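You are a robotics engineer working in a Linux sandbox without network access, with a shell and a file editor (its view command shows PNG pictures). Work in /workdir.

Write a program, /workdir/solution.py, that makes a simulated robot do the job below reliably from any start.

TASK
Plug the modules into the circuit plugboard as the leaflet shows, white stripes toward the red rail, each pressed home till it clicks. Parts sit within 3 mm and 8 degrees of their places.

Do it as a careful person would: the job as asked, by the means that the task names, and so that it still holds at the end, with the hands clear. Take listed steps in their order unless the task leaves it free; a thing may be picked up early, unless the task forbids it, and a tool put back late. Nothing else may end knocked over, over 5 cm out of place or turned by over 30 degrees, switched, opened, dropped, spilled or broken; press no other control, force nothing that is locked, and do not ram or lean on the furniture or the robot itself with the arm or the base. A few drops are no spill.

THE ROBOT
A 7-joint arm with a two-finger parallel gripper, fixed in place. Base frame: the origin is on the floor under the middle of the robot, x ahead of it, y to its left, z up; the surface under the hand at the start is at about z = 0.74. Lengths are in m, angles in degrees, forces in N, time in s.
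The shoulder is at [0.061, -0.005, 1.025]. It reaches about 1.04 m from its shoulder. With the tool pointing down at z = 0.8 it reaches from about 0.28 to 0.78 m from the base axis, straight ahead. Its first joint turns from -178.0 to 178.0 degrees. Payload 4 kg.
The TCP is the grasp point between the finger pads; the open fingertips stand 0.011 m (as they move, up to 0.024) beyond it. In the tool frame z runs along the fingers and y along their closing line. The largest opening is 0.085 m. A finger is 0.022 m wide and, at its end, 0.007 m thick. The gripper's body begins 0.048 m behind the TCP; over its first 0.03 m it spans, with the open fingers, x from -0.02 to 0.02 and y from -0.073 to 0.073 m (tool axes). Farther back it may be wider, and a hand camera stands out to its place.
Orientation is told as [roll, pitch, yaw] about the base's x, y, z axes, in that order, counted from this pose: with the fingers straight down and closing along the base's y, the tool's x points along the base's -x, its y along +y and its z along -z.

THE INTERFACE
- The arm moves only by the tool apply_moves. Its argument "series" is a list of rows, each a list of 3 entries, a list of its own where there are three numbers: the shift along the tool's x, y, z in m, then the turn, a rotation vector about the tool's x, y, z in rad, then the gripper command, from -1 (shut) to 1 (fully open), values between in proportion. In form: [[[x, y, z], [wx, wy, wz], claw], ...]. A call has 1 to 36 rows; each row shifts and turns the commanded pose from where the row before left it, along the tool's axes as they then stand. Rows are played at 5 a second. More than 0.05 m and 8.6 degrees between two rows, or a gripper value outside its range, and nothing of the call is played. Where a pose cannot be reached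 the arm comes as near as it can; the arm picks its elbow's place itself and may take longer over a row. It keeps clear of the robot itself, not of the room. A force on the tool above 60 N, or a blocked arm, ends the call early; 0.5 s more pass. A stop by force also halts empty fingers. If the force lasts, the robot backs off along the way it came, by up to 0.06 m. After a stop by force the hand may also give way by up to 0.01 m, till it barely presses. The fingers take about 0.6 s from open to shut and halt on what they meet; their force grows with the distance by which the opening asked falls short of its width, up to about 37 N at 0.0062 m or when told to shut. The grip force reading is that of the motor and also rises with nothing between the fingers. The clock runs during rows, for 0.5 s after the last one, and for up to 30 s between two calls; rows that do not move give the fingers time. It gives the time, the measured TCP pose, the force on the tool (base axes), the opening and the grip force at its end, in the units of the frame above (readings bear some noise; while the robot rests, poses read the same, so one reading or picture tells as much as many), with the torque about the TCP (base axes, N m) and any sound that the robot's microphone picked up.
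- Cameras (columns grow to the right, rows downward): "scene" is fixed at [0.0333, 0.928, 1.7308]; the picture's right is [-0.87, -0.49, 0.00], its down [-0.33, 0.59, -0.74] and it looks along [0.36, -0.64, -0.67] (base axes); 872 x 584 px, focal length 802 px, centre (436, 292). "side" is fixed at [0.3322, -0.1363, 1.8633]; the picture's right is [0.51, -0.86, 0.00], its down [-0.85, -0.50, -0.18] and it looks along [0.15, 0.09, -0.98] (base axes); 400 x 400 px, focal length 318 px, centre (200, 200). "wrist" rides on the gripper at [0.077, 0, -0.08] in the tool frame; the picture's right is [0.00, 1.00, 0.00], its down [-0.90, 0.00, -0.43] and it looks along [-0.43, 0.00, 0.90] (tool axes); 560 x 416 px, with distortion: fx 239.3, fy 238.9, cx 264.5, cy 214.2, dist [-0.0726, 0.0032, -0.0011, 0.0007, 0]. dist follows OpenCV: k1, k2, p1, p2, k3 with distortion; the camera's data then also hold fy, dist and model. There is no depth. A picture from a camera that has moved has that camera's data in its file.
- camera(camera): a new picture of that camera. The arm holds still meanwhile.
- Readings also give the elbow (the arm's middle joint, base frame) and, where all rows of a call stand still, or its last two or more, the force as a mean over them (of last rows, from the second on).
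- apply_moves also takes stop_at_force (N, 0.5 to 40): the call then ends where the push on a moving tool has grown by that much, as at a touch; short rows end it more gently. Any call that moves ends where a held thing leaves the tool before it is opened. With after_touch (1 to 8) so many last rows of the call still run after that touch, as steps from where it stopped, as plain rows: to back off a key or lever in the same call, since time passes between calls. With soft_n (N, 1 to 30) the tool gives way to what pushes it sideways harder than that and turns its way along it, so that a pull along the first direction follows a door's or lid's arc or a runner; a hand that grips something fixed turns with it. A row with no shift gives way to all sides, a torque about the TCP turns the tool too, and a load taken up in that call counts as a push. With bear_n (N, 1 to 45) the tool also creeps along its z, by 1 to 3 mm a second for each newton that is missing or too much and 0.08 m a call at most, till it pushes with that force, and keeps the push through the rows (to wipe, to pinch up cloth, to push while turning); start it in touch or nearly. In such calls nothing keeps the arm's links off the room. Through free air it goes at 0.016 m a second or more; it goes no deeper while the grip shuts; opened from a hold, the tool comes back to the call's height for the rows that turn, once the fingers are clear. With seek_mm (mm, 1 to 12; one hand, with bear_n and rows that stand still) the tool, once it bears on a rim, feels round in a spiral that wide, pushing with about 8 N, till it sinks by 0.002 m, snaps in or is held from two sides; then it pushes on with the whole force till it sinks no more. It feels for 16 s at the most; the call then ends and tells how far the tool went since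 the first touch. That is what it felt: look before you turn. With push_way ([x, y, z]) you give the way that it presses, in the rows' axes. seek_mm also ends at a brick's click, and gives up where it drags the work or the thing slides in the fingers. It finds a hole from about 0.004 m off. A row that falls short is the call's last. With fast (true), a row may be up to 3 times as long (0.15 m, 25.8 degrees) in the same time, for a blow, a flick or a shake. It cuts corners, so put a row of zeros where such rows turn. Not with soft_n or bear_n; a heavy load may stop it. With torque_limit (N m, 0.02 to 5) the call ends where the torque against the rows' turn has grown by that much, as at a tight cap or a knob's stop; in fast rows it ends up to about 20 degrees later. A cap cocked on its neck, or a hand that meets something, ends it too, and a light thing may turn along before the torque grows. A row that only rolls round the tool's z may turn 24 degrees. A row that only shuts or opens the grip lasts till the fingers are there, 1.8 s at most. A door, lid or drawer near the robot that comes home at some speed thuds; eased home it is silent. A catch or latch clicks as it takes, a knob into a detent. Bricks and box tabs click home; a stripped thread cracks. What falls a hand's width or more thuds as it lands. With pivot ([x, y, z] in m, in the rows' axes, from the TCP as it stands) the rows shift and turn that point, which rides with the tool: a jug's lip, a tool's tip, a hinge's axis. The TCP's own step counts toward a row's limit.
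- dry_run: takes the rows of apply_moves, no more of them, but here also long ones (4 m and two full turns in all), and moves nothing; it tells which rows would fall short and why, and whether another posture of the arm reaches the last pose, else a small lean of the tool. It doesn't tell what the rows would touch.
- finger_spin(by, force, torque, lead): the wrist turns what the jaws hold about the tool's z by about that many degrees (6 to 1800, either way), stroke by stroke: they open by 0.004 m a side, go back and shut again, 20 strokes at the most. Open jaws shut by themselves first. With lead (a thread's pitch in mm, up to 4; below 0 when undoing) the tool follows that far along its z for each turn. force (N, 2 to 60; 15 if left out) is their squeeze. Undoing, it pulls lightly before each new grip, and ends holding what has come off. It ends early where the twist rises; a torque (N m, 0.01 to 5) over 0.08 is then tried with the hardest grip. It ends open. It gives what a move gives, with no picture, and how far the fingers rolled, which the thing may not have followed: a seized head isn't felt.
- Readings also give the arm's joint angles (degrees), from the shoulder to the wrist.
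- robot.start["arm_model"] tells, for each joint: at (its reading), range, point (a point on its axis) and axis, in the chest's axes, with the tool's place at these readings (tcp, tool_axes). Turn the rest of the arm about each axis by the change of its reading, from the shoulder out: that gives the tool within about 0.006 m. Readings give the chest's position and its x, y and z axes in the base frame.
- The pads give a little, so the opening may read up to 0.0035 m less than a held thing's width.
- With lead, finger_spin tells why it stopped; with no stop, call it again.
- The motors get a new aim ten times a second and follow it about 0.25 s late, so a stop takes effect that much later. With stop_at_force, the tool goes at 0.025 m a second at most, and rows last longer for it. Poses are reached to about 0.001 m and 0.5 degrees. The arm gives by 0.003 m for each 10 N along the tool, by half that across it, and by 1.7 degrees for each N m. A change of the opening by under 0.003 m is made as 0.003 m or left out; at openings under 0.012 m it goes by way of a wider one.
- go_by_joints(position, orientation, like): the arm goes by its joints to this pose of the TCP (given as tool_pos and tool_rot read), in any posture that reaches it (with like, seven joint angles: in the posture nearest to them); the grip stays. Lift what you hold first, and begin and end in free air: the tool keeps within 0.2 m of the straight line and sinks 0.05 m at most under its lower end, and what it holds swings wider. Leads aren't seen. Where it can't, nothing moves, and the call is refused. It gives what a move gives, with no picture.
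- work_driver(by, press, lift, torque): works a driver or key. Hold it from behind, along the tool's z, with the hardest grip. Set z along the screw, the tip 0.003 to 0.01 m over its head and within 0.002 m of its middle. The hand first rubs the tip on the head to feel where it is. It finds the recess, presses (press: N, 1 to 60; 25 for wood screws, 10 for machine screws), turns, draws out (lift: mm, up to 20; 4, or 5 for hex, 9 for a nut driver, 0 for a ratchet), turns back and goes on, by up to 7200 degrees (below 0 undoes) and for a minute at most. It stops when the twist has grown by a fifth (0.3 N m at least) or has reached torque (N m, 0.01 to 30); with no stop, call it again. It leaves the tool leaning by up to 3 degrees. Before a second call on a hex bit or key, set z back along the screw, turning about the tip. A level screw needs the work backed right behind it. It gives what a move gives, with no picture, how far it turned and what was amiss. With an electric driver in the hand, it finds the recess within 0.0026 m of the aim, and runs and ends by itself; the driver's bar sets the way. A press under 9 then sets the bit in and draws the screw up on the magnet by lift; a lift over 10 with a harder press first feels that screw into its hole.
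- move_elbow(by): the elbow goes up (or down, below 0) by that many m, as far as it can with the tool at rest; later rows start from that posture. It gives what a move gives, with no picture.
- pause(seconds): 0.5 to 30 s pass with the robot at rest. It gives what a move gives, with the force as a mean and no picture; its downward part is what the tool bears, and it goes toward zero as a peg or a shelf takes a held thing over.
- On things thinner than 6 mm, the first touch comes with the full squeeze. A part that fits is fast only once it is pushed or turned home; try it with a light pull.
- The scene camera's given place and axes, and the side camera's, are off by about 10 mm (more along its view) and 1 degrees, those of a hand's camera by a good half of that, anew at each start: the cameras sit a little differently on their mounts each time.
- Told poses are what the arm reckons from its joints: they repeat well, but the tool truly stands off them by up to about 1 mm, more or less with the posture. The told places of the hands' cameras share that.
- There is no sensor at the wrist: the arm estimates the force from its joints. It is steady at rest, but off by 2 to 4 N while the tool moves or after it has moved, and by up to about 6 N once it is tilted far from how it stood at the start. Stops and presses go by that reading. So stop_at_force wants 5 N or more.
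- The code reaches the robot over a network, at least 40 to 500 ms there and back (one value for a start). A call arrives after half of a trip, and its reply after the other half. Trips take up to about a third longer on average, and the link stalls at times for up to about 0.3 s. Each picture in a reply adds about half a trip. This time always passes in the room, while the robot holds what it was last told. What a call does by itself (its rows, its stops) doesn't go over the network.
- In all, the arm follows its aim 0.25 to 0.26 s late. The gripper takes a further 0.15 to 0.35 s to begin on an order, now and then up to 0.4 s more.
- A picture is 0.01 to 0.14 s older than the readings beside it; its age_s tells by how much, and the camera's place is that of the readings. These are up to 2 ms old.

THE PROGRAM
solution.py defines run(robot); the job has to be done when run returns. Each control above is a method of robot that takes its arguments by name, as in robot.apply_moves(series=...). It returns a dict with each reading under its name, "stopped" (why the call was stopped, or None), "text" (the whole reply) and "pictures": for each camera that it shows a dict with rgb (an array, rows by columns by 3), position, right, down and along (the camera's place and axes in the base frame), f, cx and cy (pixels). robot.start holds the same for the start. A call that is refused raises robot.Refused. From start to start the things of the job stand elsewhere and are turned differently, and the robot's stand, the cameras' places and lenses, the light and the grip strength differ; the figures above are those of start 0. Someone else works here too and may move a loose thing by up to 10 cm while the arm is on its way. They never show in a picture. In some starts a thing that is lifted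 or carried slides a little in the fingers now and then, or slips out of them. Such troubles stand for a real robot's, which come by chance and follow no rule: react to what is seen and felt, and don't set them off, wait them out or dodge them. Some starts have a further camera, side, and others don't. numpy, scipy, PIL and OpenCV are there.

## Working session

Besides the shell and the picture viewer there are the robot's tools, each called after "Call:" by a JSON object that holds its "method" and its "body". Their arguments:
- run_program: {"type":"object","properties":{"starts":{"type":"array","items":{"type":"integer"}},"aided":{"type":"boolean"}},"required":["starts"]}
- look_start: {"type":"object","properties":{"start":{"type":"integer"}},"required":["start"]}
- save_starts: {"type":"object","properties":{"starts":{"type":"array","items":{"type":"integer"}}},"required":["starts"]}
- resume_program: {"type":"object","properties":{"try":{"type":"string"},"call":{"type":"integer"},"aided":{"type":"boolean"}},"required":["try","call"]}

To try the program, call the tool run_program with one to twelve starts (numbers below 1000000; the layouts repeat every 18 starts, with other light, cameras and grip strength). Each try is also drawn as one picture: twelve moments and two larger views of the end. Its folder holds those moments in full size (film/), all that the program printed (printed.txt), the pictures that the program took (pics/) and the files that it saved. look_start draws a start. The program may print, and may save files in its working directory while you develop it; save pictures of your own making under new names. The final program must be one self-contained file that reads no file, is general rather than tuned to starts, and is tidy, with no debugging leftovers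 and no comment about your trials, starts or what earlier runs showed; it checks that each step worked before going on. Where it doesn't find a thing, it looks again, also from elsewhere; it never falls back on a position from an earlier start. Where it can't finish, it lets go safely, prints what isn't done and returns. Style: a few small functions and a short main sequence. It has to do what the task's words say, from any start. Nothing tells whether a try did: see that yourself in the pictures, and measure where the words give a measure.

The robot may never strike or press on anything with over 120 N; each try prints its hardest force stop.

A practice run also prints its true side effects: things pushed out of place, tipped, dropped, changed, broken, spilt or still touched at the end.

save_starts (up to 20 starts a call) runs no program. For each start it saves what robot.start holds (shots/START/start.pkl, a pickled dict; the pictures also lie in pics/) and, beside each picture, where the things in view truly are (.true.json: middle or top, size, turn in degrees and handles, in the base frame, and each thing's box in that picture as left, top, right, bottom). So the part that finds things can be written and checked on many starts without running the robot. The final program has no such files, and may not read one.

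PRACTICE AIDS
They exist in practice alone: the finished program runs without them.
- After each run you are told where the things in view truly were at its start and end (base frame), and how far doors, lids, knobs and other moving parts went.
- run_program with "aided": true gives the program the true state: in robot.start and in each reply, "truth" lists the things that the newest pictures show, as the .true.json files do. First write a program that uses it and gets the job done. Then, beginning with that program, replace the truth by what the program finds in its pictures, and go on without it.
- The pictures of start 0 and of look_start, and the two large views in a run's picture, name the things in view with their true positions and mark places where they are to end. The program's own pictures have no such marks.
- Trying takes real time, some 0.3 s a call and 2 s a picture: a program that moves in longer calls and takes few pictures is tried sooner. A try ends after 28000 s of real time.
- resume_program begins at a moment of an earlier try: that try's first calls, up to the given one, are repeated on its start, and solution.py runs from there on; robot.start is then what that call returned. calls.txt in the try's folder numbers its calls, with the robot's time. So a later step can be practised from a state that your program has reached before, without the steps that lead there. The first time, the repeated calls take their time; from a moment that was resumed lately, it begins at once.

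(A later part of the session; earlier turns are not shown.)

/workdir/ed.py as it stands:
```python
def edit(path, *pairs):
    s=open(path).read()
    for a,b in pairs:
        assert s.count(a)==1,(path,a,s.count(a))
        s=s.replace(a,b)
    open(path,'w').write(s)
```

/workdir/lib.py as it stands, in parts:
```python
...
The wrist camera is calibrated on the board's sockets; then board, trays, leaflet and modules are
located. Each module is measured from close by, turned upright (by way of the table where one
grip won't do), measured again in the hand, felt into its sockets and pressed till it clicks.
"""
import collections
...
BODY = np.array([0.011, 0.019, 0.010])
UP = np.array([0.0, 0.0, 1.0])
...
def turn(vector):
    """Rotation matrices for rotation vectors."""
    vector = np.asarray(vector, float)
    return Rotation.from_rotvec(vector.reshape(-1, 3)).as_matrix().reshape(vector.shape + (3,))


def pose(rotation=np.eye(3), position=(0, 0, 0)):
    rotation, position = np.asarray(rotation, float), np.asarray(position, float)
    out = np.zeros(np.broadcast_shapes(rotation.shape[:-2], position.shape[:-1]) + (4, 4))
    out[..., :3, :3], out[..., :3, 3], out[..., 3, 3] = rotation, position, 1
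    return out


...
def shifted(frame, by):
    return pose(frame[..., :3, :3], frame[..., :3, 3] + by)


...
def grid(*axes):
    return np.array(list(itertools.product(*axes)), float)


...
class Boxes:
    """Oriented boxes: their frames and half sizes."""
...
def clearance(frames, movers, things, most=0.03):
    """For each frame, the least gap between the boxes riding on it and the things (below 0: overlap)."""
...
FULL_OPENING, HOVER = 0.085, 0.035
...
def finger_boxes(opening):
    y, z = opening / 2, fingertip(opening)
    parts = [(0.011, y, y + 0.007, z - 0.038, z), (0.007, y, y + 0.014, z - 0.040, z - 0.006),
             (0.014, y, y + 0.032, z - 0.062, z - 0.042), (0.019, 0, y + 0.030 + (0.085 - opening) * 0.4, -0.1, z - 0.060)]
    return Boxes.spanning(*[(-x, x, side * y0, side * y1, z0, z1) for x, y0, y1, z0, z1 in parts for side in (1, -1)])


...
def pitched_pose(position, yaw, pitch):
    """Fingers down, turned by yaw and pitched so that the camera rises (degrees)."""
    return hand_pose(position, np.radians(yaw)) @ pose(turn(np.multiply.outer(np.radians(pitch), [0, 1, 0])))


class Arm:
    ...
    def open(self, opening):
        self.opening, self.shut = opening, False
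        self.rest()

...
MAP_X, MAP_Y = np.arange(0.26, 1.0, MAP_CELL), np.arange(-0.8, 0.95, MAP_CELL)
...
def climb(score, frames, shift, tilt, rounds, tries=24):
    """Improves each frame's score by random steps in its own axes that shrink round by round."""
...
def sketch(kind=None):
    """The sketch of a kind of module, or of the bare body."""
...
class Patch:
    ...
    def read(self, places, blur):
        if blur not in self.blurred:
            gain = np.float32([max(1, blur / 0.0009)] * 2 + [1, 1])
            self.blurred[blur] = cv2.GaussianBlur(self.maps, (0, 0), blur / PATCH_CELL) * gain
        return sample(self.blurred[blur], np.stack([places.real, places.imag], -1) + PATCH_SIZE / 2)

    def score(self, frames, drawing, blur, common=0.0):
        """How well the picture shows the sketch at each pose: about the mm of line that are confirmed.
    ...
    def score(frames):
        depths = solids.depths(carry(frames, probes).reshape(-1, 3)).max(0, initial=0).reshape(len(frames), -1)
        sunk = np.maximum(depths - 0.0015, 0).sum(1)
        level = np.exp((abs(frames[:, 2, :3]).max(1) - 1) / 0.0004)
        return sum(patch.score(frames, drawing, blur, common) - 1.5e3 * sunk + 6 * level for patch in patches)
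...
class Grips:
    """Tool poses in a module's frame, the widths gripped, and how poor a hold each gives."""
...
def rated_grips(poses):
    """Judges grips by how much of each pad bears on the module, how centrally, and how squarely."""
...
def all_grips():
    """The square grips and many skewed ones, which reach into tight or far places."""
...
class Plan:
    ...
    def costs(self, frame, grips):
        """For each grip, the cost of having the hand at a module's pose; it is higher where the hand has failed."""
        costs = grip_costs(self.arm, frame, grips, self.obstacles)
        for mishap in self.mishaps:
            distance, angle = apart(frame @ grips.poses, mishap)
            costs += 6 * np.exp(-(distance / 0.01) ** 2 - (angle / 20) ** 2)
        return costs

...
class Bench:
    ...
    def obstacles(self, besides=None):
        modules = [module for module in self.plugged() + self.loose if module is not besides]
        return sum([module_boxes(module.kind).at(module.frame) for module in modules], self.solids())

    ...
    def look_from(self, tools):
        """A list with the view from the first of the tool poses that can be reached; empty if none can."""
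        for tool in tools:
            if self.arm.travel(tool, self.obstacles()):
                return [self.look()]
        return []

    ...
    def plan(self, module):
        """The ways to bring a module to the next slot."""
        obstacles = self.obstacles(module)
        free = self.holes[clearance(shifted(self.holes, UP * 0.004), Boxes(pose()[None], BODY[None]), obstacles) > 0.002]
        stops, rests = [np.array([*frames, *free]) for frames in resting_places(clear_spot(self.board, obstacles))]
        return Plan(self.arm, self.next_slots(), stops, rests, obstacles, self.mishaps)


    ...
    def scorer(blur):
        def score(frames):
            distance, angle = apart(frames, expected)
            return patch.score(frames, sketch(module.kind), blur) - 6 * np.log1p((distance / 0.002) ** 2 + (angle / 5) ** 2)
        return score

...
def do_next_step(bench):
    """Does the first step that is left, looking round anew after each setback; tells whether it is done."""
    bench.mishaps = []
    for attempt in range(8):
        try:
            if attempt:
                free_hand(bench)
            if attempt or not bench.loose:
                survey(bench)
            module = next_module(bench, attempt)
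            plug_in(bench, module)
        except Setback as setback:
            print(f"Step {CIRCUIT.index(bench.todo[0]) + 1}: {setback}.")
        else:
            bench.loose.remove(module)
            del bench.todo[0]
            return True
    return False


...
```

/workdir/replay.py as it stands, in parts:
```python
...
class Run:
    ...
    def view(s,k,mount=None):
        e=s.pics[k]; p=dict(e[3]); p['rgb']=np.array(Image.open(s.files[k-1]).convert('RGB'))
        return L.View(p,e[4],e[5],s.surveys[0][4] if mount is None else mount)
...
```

View /workdir/runs/025_start120/film.png

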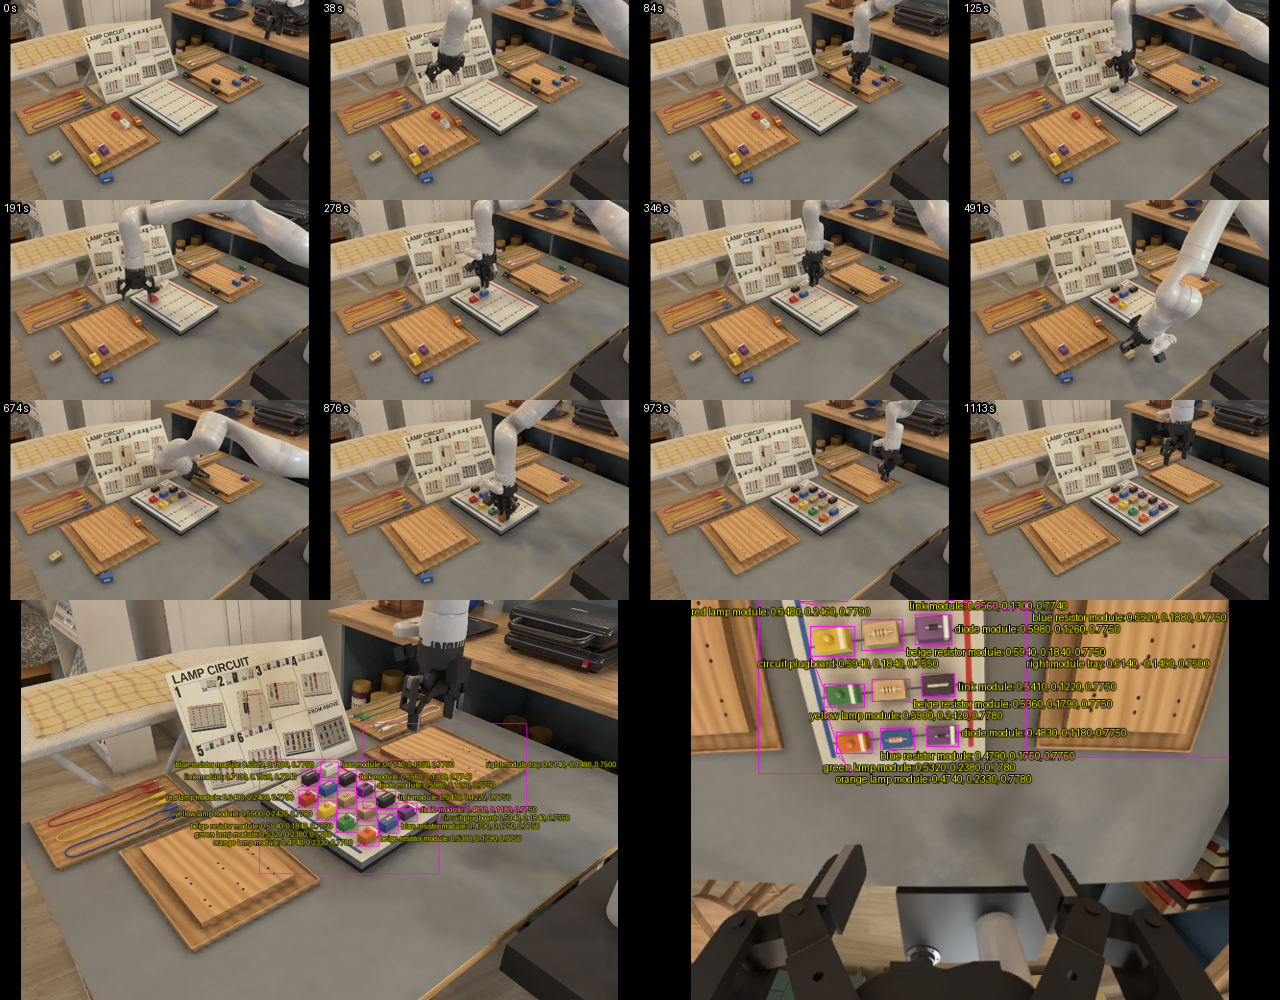

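```bash
cd /workdir && for s in 112 118 122 111 113 115 119; do python3 summ.py runs/025_start$s | awk '/^##|survey|SETB|end|NOSNAP|PRESS|DRAG|\(z|\(n/'; done; grep -n "step 7 " -A 24 runs/025_start112/log.txt | cut -c1-220 | head -60
```

```text
## runs/025_start112
  survey calls 0-45 pics 1-15 cpu 45.4 board [0.6838 0.026  0.7697] -87.6 boxes 21 holes 6 modules 14/14
11.link c324 t458: m76 T38L25 >table122 m98 T38L40 >slotL50 h NOSNAP h m98(z4.5) PRESS+snap m87
12.orange c381 t545: m108 T22L20 >trayL20 h(-1,-1,7°) NOSNAP h m100 T22 >slot h snap m88
  end 605 calls 149 pics 812.0 s, cpu 109
## runs/025_start118
  survey calls 0-45 pics 1-15 cpu 46.4 board [0.5998 0.0759 0.7703] -89.3 boxes 21 holes 7 modules 14/14
5.link c167 t243: m82 T38f4.7L16 >table90L20 m101 T38L31 >slotL60 h NOSNAP h m60(z4.2) PRESS+snap m59
6.yellow c224 t330: m104 T22 >slot h NOSNAP h m96(z5.1) PRESS+snap m98
7.beige c263 t396: m72 T38L29 >table90 m90 T38L40 >slotL50 h(0,2,7°) NOSNAP h m83(z6.9) PRESS+snap m82
10.beige c390 t584: m95 T38 >table90 m94 T38L29 >slotL60 h NOSNAP h m75(z5.2) PRESS+snap m88
11.link c447 t673: m81 T38f4.3 >table90 m93 T38L31 >slotL60 h NOSNAP h(1,-0,5°) m103(z5.2) PRESS+snap m83
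  end 669 calls 160 pics 930.2 s, cpu 116
## runs/025_start122
  survey calls 0-45 pics 1-15 cpu 47.9 board [ 0.6072 -0.0064  0.7701] -9.8 boxes 21 holes 6 modules 14/14
1.link c45 t45: m106 T22 >slot h(-2,5,4°) NOSNAP h m84(z3.7) PRESS+snap m81
2.fuse c85 t143: m92 T22 >slot h NOSNAP h m59(z3.9) PRESS+snap m63
6.yellow c204 t334: m97 T22 >slot h NOSNAP h m90(z4.6) PRESS+snap m88
    SETBACK in take call 253 pic 63: the beige resistor isn't under the fingers [-25]
  survey calls 254-284 pics 64-73 cpu 92.4 board [ 0.6047 -0.0063  0.7701] -9.5 boxes 21 holes 11 modules 8/8
8.diode c330 t544: m121 T22 >slot h NOSNAP h m107(z4.4) PRESS+snap m97
10.beige c435 t721: m88 T22f2.6L44 >table90L50 m67 T22L49(ev21) >slotL40 h(-1,-0,8°) NOSNAP h m93(z5.4) PRESS+snap m83
  end 705 calls 176 pics 1086.8 s, cpu 213
## runs/025_start111
  survey calls 0-45 pics 1-15 cpu 44.7 board [0.6789 0.0119 0.7698] -94.6 boxes 21 holes 5 modules 14/14
11.link c342 t527: m83(n3) T38L29 >table122L18 m60 T38L40 >slotL50 h(0,2,6°) snap m95
  end 573 calls 140 pics 849.2 s, cpu 100
## runs/025_start113
  survey calls 0-45 pics 1-15 cpu 50.8 board [0.6147 0.0201 0.77  ] -90.0 boxes 21 holes 5 modules 14/14
8.diode c227 t340: m112 T22 >slot h NOSNAP h h snap m108
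    SETBACK in take call 270 pic 68: the green lamp isn't under the fingers [-6]
  survey calls 271-301 pics 69-78 cpu 19.9 board [0.6143 0.0199 0.77  ] -89.9 boxes 21 holes 11 modules 6/6
9.green c301 t436: m101 DRAG m103 T38L20 >table122 m92 T38L50 >slotL40 h NOSNAP h m109(z4.6) PRESS+snap m100
10.beige c370 t565: m69 T38L49 >table122L28 m87 T38L30 >slotL60 h NOSNAP h m93(n3)(z5.0) PRESS+snap m85
11.link c430 t658: m77 T38(ev38) >table90 m96 T38L31 >slotL60 h NOSNAP h m95(z5.6) PRESS+snap m78
  end 670 calls 166 pics 969.3 s, cpu 137
## runs/025_start115
  survey calls 0-45 pics 1-15 cpu 46.3 board [0.6014 0.068  0.77  ] -91.3 boxes 21 holes 6 modules 14/14
3.red c97 t145: m101 T38L26 >table122L28 m92 T38L40 >slotL50 h(0,1,6°) NOSNAP h m111(z5.8) PRESS+snap m100
5.link c180 t276: m66 T38f8.3 >table90 m100 T38L30 >slotL60 h NOSNAP h m104(z4.8) PRESS+snap m62
9.green c317 t489: m91 T38L36 >table122L38 m94 T38L50 >slotL40 h NOSNAP h h NOSNAP h m109(z6.2) PRESS+snap m93
10.beige c383 t609: m90 T38L17 >table90 m83 T38L30 >slotL60 h NOSNAP h m87(z6.8) PRESS+snap m85
11.link c440 t701: m101 T38 >table90 m100 T38L30 >slotL60 h NOSNAP h m105(z4.4) PRESS+snap m88
  end 662 calls 159 pics 955.0 s, cpu 112
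## runs/025_start119
  survey calls 0-45 pics 1-15 cpu 49.3 board [0.6089 0.1051 0.7706] -178.8 boxes 21 holes 6 modules 14/14
9.green c294 t442: m108 T38L30 >trayL60 h NOSNAP h m106 T22 >slot h snap m112
10.beige c341 t515: m86 T38L20 >table122 m83 T38L41 >trayL50 h(0,2,6°) NOSNAP h(-2,0,7°) m76 T22 >slot h snap m94
11.link c406 t618: m101 T38f4.3 >table90 m86 T38L30 >trayL60 h NOSNAP h m96 T22 >slot h snap m83
13.blue c497 t751: m106 T22 >slot h(-2,3,2°) NOSNAP h m103(z4.7) PRESS+snap m91
2.fuse c636 t919: m57(n3)
  end 654 calls 160 pics 939.0 s, cpu 116
97:plug_in call 201 ======== step 7 beige resistor t=277
98-measure calls 201-207 pics 52-53 cpu 0.7 beige resistor [0.6806 0.4563 0.7684] yaw 101 tilt 0 ev [93, 81] off slot [ -2.6 430.6 -11.3]
99-take call 207 w0.022 flaw 1.1 L10 at [0.6737 0.455  0.7911]
100-    211 t291 8 {'stop_at_force': 8} [0.674  0.4549 0.7904] F [0.4, -1.8, 1.5] gap 0.0363 0.0   
101-    212 t293 2 {} [0.6741 0.4549 0.7919] F [0.9, -1.3, 1.7] gap 0.0219 40.1   
102-    213 t294 5 {} [0.6741 0.4554 0.827 ] F [0.3, -1.4, -0.4] gap 0.0219 40.1   
103-take calls 207-213 pics 54-54 cpu 0.1 ev [86]
104-put call 213 goal [0.6832 0.0257 0.7797] tilt 0 L10 tool [0.6902 0.026  0.8024]
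105-    214 dry row 3 (row 3: joint 4 at its end (1 is at the shoulder); short by 0.021 m and 0.0 degrees; another p
106-    216 t302 36 {} [0.691  0.026  0.8364] F [-1.4, -1.8, 0.0] gap 0.0219 40.0   
107-measure_in_hand calls 216-217 pics 55-55 cpu 0.1 slid [-1.2  0.   0.9] 1.7 board moved [ 0.3 -0.2  0. ] [0.6826 0.0256 0.813 ] yaw -87 tilt 2
108-    218 t304 4 {'stop_at_force': 12} [0.6934 0.0258 0.8212] F [-0.8, -3.1, 2.0] gap 0.0219 39.5   
109-    219 t306 10 {'stop_at_force': 6} [0.6931 0.0262 0.8141] F [0.7, -1.4, 1.7] gap 0.0219 39.8 stopped in row 8: the force on the tool changed by as much as was asked; the commanded pose now lies on the ro  
110-    220 t310 3 {'bear_n': 42, 'seek_mm': 4} [0.6931 0.0257 0.8026] F [-2.9, -1.5, 4.1] gap 0.0219 39.4 stopped in row 3: it sank and bears again, or is held from two sides; the commanded pose is now the measured o sn
111-    221 t312 2 {} [0.6931 0.0256 0.8026] F [0.3, -1.4, 1.5] gap 0.0357 0.0   
112-measure calls 222-228 pics 56-57 cpu 0.7 beige resistor [0.6847 0.0258 0.7807] yaw -87 tilt 0 ev [84, 83] off slot [ 1.2 -0.1  1. ]
113-plug_in call 228 ======== step 8 diode t=320
114-measure calls 228-234 pics 58-59 cpu 0.8 diode [ 0.5747 -0.3644  0.7707] yaw -90 tilt 0 ev [124, 121] off slot [-166.8 -392.5   -9. ]
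115-take call 234 w0.022 flaw 0.4 L0 at [ 0.5747 -0.3644  0.7903]
116-    238 t332 7 {'stop_at_force': 8} [ 0.5743 -0.3638  0.789 ] F [-0.8, -1.6, 2.2] gap 0.0363 0.1   
117-    239 t333 2 {} [ 0.5746 -0.3641  0.79  ] F [-0.4, -1.8, 2.9] gap 0.0219 40.4   
118-    240 t335 5 {} [ 0.5742 -0.3644  0.8246] F [0.4, -1.5, -0.2] gap 0.0219 39.5   
119-take calls 234-240 pics 60-60 cpu 0.0 ev [94]
120-put call 240 goal [0.7415 0.0281 0.7797] tilt 0 L0 tool [0.7415 0.0281 0.7993]
121-    242 t339 16 {} [0.7414 0.0281 0.8346] F [0.4, -2.4, -1.6] gap 0.0219 40.1   
--
306:plug_in call 560 ======== step 7 beige resistor t=775
307-measure calls 560-566 pics 136-137 cpu 0.8 beige resistor [0.6847 0.0256 0.7802] yaw -88 tilt 0 ev [79, 74] off slot [ 1.  -0.1  0.5]
308-plug_in call 566 ======== step 6 yellow lamp t=781
309-    568 t783 2 {} [0.6257 0.0644 0.8452] F [-0.1, -2.2, 0.2] gap 0.0852 0.1   
310-measure calls 566-572 pics 138-139 cpu 0.7 yellow lamp [0.6261 0.0236 0.7801] yaw -88 tilt 0 ev [106, 118] off slot [0.4 0.2 0.4]
311-plug_in call 572 ======== step 5 link t=784
312-measure calls 572-578 pics 140-141 cpu 1.1 link [0.74   0.0862 0.7798] yaw -88 tilt 0 ev [101, 106] off slot [0.5 0.3 0.1]
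313-plug_in call 578 ======== step 4 blue resistor t=789
314-measure calls 578-584 pics 142-143 cpu 0.7 blue resistor [0.6818 0.0836 0.7795] yaw 92 tilt 0 ev [110, 105] off slot [ 0.3 -0.  -0.2]
315-plug_in call 584 ======== step 3 red lamp t=795
316-    586 t796 2 {} [0.585  0.1115 0.8451] F [0.7, -2.2, 0.3] gap 0.0852 0.1   
317-measure calls 584-590 pics 144-145 cpu 0.7 red lamp [0.6239 0.0813 0.7793] yaw -87 tilt 0 ev [110, 116] off slot [ 0.3 -0.1 -0.4]
318-plug_in call 590 ======== step 2 fuse t=798
319-measure calls 590-596 pics 146-147 cpu 0.7 fuse [0.7371 0.144  0.7795] yaw -88 tilt 0 ev [70, 64] off slot [-0.   0.2 -0.2]
320-plug_in call 596 ======== step 1 link t=803
321-measure calls 596-602 pics 148-149 cpu 1.1 link [0.6795 0.1418 0.7798] yaw -87 tilt 0 ev [114, 112] off slot [0.3 0.3 0.1]
322-free_hand call 602 FREE HAND
323-end 605 calls 149 pics 812.0 s, cpu 109
```

```bash
cd /workdir && cp -r src src_bak5 && awk 'length>120{print FILENAME":"FNR": "length": "$0}' src/*.py; python3 -m pyflakes lib.py 2>&1 | head; python3 -m pycodestyle --max-line-length=120 lib.py 2>&1 | head -30; python3 - <<'E'
import ast,re
s=open('/workdir/lib.py').read();t=ast.parse(s)
names=[n.name for n in ast.walk(t) if isinstance(n,(ast.FunctionDef,ast.ClassDef))]
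for n in t.body:
    if isinstance(n,ast.Assign):
        for tg in n.targets: names+= [x.id for x in ast.walk(tg) if isinstance(x,ast.Name)]
print([n for n in names if len(re.findall(r'\b'+n+r'\b',s))<2])
print(sorted([(n.end_lineno-n.lineno+1,n.name) for n in ast.walk(t) if isinstance(n,ast.FunctionDef)])[-15:])
print(len([n for n in ast.walk(t) if isinstance(n,ast.FunctionDef)]))
E
```

```text
src/p2_arm.py:20: 123:              (0.014, y, y + 0.032, z - 0.062, z - 0.042), (0.019, 0, y + 0.030 + (0.085 - opening) * 0.4, -0.1, z - 0.060)]
src/p2_arm.py:81: 121:         return (stretch > 0.42) & (stretch < 0.985) & (abs(twist) < 110) & (bend > 18) & (bend < 108) & (abs(roll) < 152)
src/p4_scene.py:90: 123:     return lambda blur: (np.concatenate([points + inward * blur, points - inward * blur]), np.repeat((2, -2), len(points)))
src/p5_fit.py:17: 126: ALIKE_TURNS = pose(turn(np.outer(np.arange(4) * np.pi / 2, (0, 1, 0)))[:, None] @ turn([0 * UP, np.pi * UP])).reshape(8, 4, 4)
src/p5_fit.py:242: 121:     cells = np.stack(np.broadcast_arrays(MAP_X[::2], MAP_Y[::2, None], np.reshape([0.012, 0.022, 0.031], (3, 1, 1))), -1)
src/p6_plan.py:52: 127:     grips = rated_grips(pose(np.stack([broad, closing, fingers], -1), (depth / 1000 - tips) * fingers + offset / 1000 * broad))
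src/p6_plan.py:64: 122:     grips = Grips(*[np.concatenate(column) for column in zip(*[(part.poses, part.widths, part.flaws) for part in parts])])
src/p7_look.py:72: 121:         free = self.holes[clearance(shifted(self.holes, UP * 0.004), Boxes(pose()[None], BODY[None]), obstacles) > 0.002]
src/p7_look.py:94: 133:     for place, yaw, pitch in (((x, y - 0.06, 0.91), 90, 30), ((x - 0.05, y + 0.08, 0.92), 100, -12), ((x, y + 0.06, 0.91), 270, 30)):
src/p7_look.py:207: 124:             return patch.score(frames, sketch(module.kind), blur) - 6 * np.log1p((distance / 0.002) ** 2 + (angle / 5) ** 2)
src/p7_look.py:212: 128:     frames, scores = climb(scorer(0.0005), np.concatenate([expected[None], frames]), 0.0012 * (1 - closing), 0.05 * closing, 10)
src/p8_act.py:83: 121:     """Brings the held module to its goal and lets go; to another if the way is barred or the module has slid too far."""
src/p8_act.py:139: 128:         return 100 * blocked + min(50, (plan.costs(shifted(module.frame, way), grips) + grips.flaws).min()) + way @ module.place
python3.13: No module named pyflakes
python3.13: No module named pycodestyle
['__add__', '__getitem__']
[(18, 'do_next_step'), (19, 'find_board'), (19, 'plug_in'), (19, 'survey'), (20, '__init__'), (20, 'grip_costs'), (20, 'measure_in_hand'), (20, 'take'), (22, 'guess_board'), (23, 'measure'), (23, 'score'), (24, 'adjust_board'), (24, 'spot_modules'), (25, 'put'), (30, 'find_fixtures')]
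157
```

```bash
cd /workdir && cat > t61.py <<'E'
from ed import edit
edit('src/p1_base.py',
('''located. Each module is measured from close by, turned upright (by way of the table where one
grip won't do), measured again in the hand, felt into its sockets and pressed till it clicks.
''','''located. Each module is measured from close by, turned upright (by way of the table or a tray where
one grip won't do), measured again in the hand, felt into its sockets and pressed till it clicks.
Any setback leads to a new look round. At the end every module is checked once more.
'''))
edit('src/p2_arm.py',
('''             (0.014, y, y + 0.032, z - 0.062, z - 0.042), (0.019, 0, y + 0.030 + (0.085 - opening) * 0.4, -0.1, z - 0.060)]
''','''             (0.014, y, y + 0.032, z - 0.062, z - 0.042),
             (0.019, 0, y + 0.030 + (FULL_OPENING - opening) * 0.4, -0.1, z - 0.060)]
'''),
('''        return (stretch > 0.42) & (stretch < 0.985) & (abs(twist) < 110) & (bend > 18) & (bend < 108) & (abs(roll) < 152)
''','''        wrist_allows = (abs(twist) < 110) & (bend > 18) & (bend < 108) & (abs(roll) < 152)
        return (stretch > 0.42) & (stretch < 0.985) & wrist_allows
'''))
edit('src/p4_scene.py',
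('''    return lambda blur: (np.concatenate([points + inward * blur, points - inward * blur]), np.repeat((2, -2), len(points)))
''','''    weights = np.repeat((2, -2), len(points))
    return lambda blur: (np.concatenate([points + inward * blur, points - inward * blur]), weights)
'''))
edit('src/p5_fit.py',
('''ALIKE_TURNS = pose(turn(np.outer(np.arange(4) * np.pi / 2, (0, 1, 0)))[:, None] @ turn([0 * UP, np.pi * UP])).reshape(8, 4, 4)
''','''ALIKE_TURNS = pose(Rotation.from_euler("YZ", grid((0, 90, 180, 270), (0, 180)), degrees=True).as_matrix())
'''),
('''    cells = np.stack(np.broadcast_arrays(MAP_X[::2], MAP_Y[::2, None], np.reshape([0.012, 0.022, 0.031], (3, 1, 1))), -1)
''','''    heights = np.reshape([0.012, 0.022, 0.031], (3, 1, 1))
    cells = np.stack(np.broadcast_arrays(MAP_X[::2], MAP_Y[::2, None], heights), -1)
'''))
edit('src/p6_plan.py',
('''    grips = rated_grips(pose(np.stack([broad, closing, fingers], -1), (depth / 1000 - tips) * fingers + offset / 1000 * broad))
''','''    places = (depth / 1000 - tips) * fingers + offset / 1000 * broad
    grips = rated_grips(pose(np.stack([broad, closing, fingers], -1), places))
'''),
('''    grips = Grips(*[np.concatenate(column) for column in zip(*[(part.poses, part.widths, part.flaws) for part in parts])])
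''','''    grips = Grips(*map(np.concatenate, zip(*[(part.poses, part.widths, part.flaws) for part in parts])))
'''))
edit('src/p7_look.py',
('''        obstacles = self.obstacles(module)
        free = self.holes[clearance(shifted(self.holes, UP * 0.004), Boxes(pose()[None], BODY[None]), obstacles) > 0.002]
''','''        obstacles, body = self.obstacles(module), Boxes(pose()[None], BODY[None])
        free = self.holes[clearance(shifted(self.holes, UP * 0.004), body, obstacles) > 0.002]
'''),
('''    for place, yaw, pitch in (((x, y - 0.06, 0.91), 90, 30), ((x - 0.05, y + 0.08, 0.92), 100, -12), ((x, y + 0.06, 0.91), 270, 30)):
        views += bench.look_from([pitched_pose(place, yaw, pitch)])
''','''    for dx, dy, z, yaw, pitch in ((0, -0.06, 0.91, 90, 30), (-0.05, 0.08, 0.92, 100, -12), (0, 0.06, 0.91, 270, 30)):
        views += bench.look_from([pitched_pose((x + dx, y + dy, z), yaw, pitch)])
'''),
('''            return patch.score(frames, sketch(module.kind), blur) - 6 * np.log1p((distance / 0.002) ** 2 + (angle / 5) ** 2)
''','''            surprise = 6 * np.log1p((distance / 0.002) ** 2 + (angle / 5) ** 2)
            return patch.score(frames, sketch(module.kind), blur) - surprise
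'''),
('''    frames, scores = climb(scorer(0.0005), np.concatenate([expected[None], frames]), 0.0012 * (1 - closing), 0.05 * closing, 10)
''','''    frames = np.concatenate([expected[None], frames])
    frames, scores = climb(scorer(0.0005), frames, 0.0012 * (1 - closing), 0.05 * closing, 10)
'''))
edit('src/p8_act.py',
('''"""Brings the held module to its goal and lets go; to another if the way is barred or the module has slid too far."""''',
 '''"""Brings the held module to its goal and lets go; to another goal if the way is barred or it has slid too far."""'''),
('''        return 100 * blocked + min(50, (plan.costs(shifted(module.frame, way), grips) + grips.flaws).min()) + way @ module.place
''','''        taking = (plan.costs(shifted(module.frame, way), grips) + grips.flaws).min()
        return 100 * blocked + min(50, taking) + way @ module.place
'''),
('for attempt in range(8):','for attempt in range(10):'))
E
python3 t61.py && cat > build.py <<'E'
import glob,sys
s='\n\n\n'.join(open(f).read().strip('\n') for f in sorted(glob.glob('/workdir/src/p*.py')))+'\n'
open('/workdir/lib.py','w').write(s)
if len(sys.argv)>1:
    extra=''.join(open(f).read() for f in sys.argv[1:] if f!='final')
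    open('/workdir/solution.py','w').write(s+extra)
E
cp lib.py /tmp/lib_prev.py; python3 build.py; awk 'length>120{print FILENAME":"FNR": "length}' lib.py; python3 - <<'E'
import sys;sys.path[:0]=['/tmp','/workdir']
import lib,lib_prev,numpy as np
print(abs(lib.ALIKE_TURNS-lib_prev.ALIKE_TURNS).max(), abs(lib.all_grips().poses-lib_prev.all_grips().poses).max(), abs(lib.finger_boxes(.03).frames-lib_prev.finger_boxes(.03).frames).max())
E
```

```text
2.5407181807812022e-33 0.0 0.0
```

```bash
cd /workdir && ls v | head -50; ls runs/025_start120/pics | head -5; ls runs/025_start120/pics | wc -l; ls -d runs/* | head -20; du -sh runs; df -h /workdir | tail -1
```

```text
a.png
b.png
links.png
o_007_start11.png
o_007_start2.png
o_007_start5.png
000_scene.json
000_scene.png
000_side.json
000_side.png
000_wrist.json
374
runs/003_start0
runs/004_start4
runs/005_start0
runs/006_start0
runs/007_start1
runs/007_start11
runs/007_start12
runs/007_start14
runs/007_start17
runs/007_start2
runs/007_start5
runs/007_start7
runs/008_start0
runs/008_start11
runs/009_start1
runs/009_start10
runs/009_start12
runs/009_start13
runs/009_start2
runs/009_start3
3.0G	runs
/dev/vda        252G  4.7G   77G   6% /
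```

```bash
cd /workdir && ls runs/003_start0/pics runs/004_start4/pics runs/005_start0/pics | grep -v json | tr '\n' ' ' | cut -c1-900; python3 t46.py 2>&1 | tail -3; cat t46.py
```

```text
    return _nx.concatenate(arrs, 0, dtype=dtype, casting=casting)
           ~~~~~~~~~~~~~~~^^^^^^^^^^^^^^^^^^^^^^^^^^^^^^^^^^^^^^^
ValueError: need at least one array to concatenate
from replay import *
import sys
def sheet(items,name='v/a.png',cols=3):
    ims=[cv2.cvtColor(np.uint8(Run(r).view(k).rgb),cv2.COLOR_RGB2BGR) for r,k in items]
    for im,(r,k) in zip(ims,items): cv2.putText(im,f'{r} {k}',(5,20),0,0.6,(0,0,255),2)
    while len(ims)%cols: ims.append(np.zeros_like(ims[0]))
    cv2.imwrite(name,np.vstack([np.hstack(ims[i:i+cols]) for i in range(0,len(ims),cols)]))
if __name__=='__main__':
    a=sys.argv[1:]; items=[]
    for x in a:
        if '_' in x: r=x
        else: items.append((r,int(x)))
    sheet(items)ls: cannot access 'runs/003_start0/pics': No such file or directory
ls: cannot access 'runs/004_start4/pics': No such file or directory
ls: cannot access 'runs/005_start0/pics': No such file or directory
```

```bash
cd /workdir && python3 - <<'E'
import cv2,glob
im=cv2.imread('runs/025_start110/pics/000_scene.png');print(im.shape)
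f=cv2.imread('runs/025_start110/film/11_1105s.png');print(f.shape)
E
python3 t46.py 025_start110 3 5 13 2>&1 | tail -2
```

```text
(584, 872, 3)
(400, 640, 3)
```

View /workdir/v/a.png

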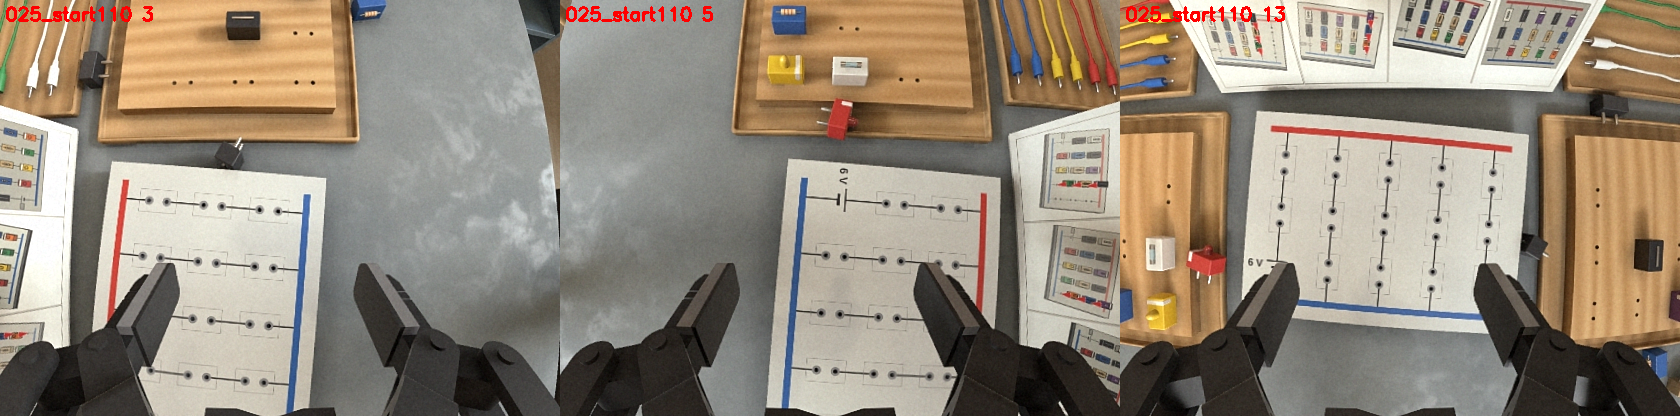

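```bash
cd /workdir && python3 - <<'E'
from replay import *
r=Run('025_start110')
a=cv2.cvtColor(np.uint8(r.view(13).rgb),cv2.COLOR_RGB2BGR)[0:100,80:500]
a=cv2.resize(a,None,fx=3.5,fy=3.5,interpolation=cv2.INTER_CUBIC)
s=cv2.imread('runs/025_start110/pics/000_scene.png')
f=cv2.imread('runs/025_start110/film.png');print(f.shape)
b=cv2.resize(f[600:1000],(a.shape[1],int(400*a.shape[1]/f.shape[1])))
cv2.imwrite('v/b.png',np.vstack([a,b]))
E
```

```text
(1000, 1280, 3)
```

View /workdir/v/b.png

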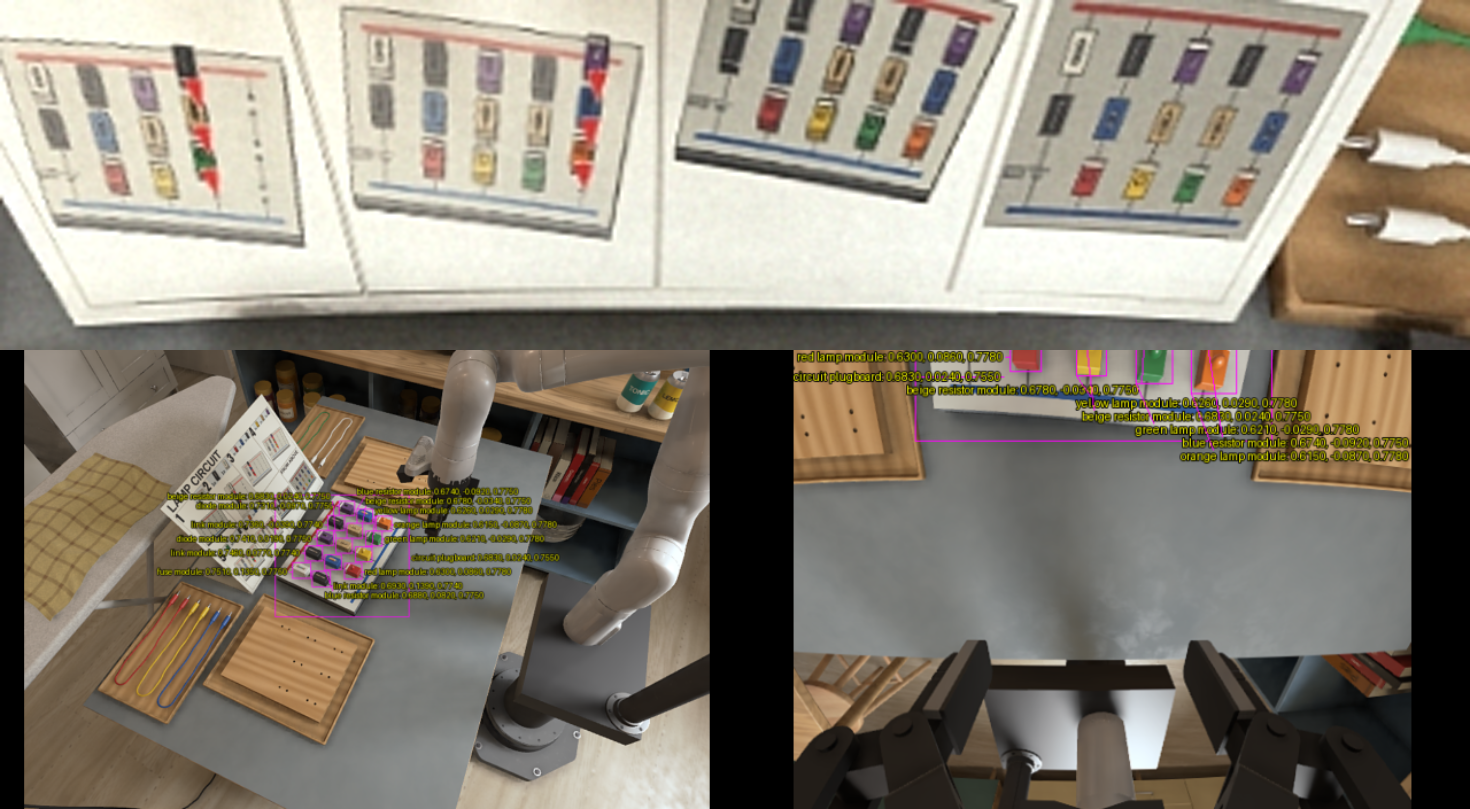

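```bash
cd /workdir && python3 build.py devlog.py && rm -rf runs/00* runs/01[0-7]*
```

```text
(no output)
```

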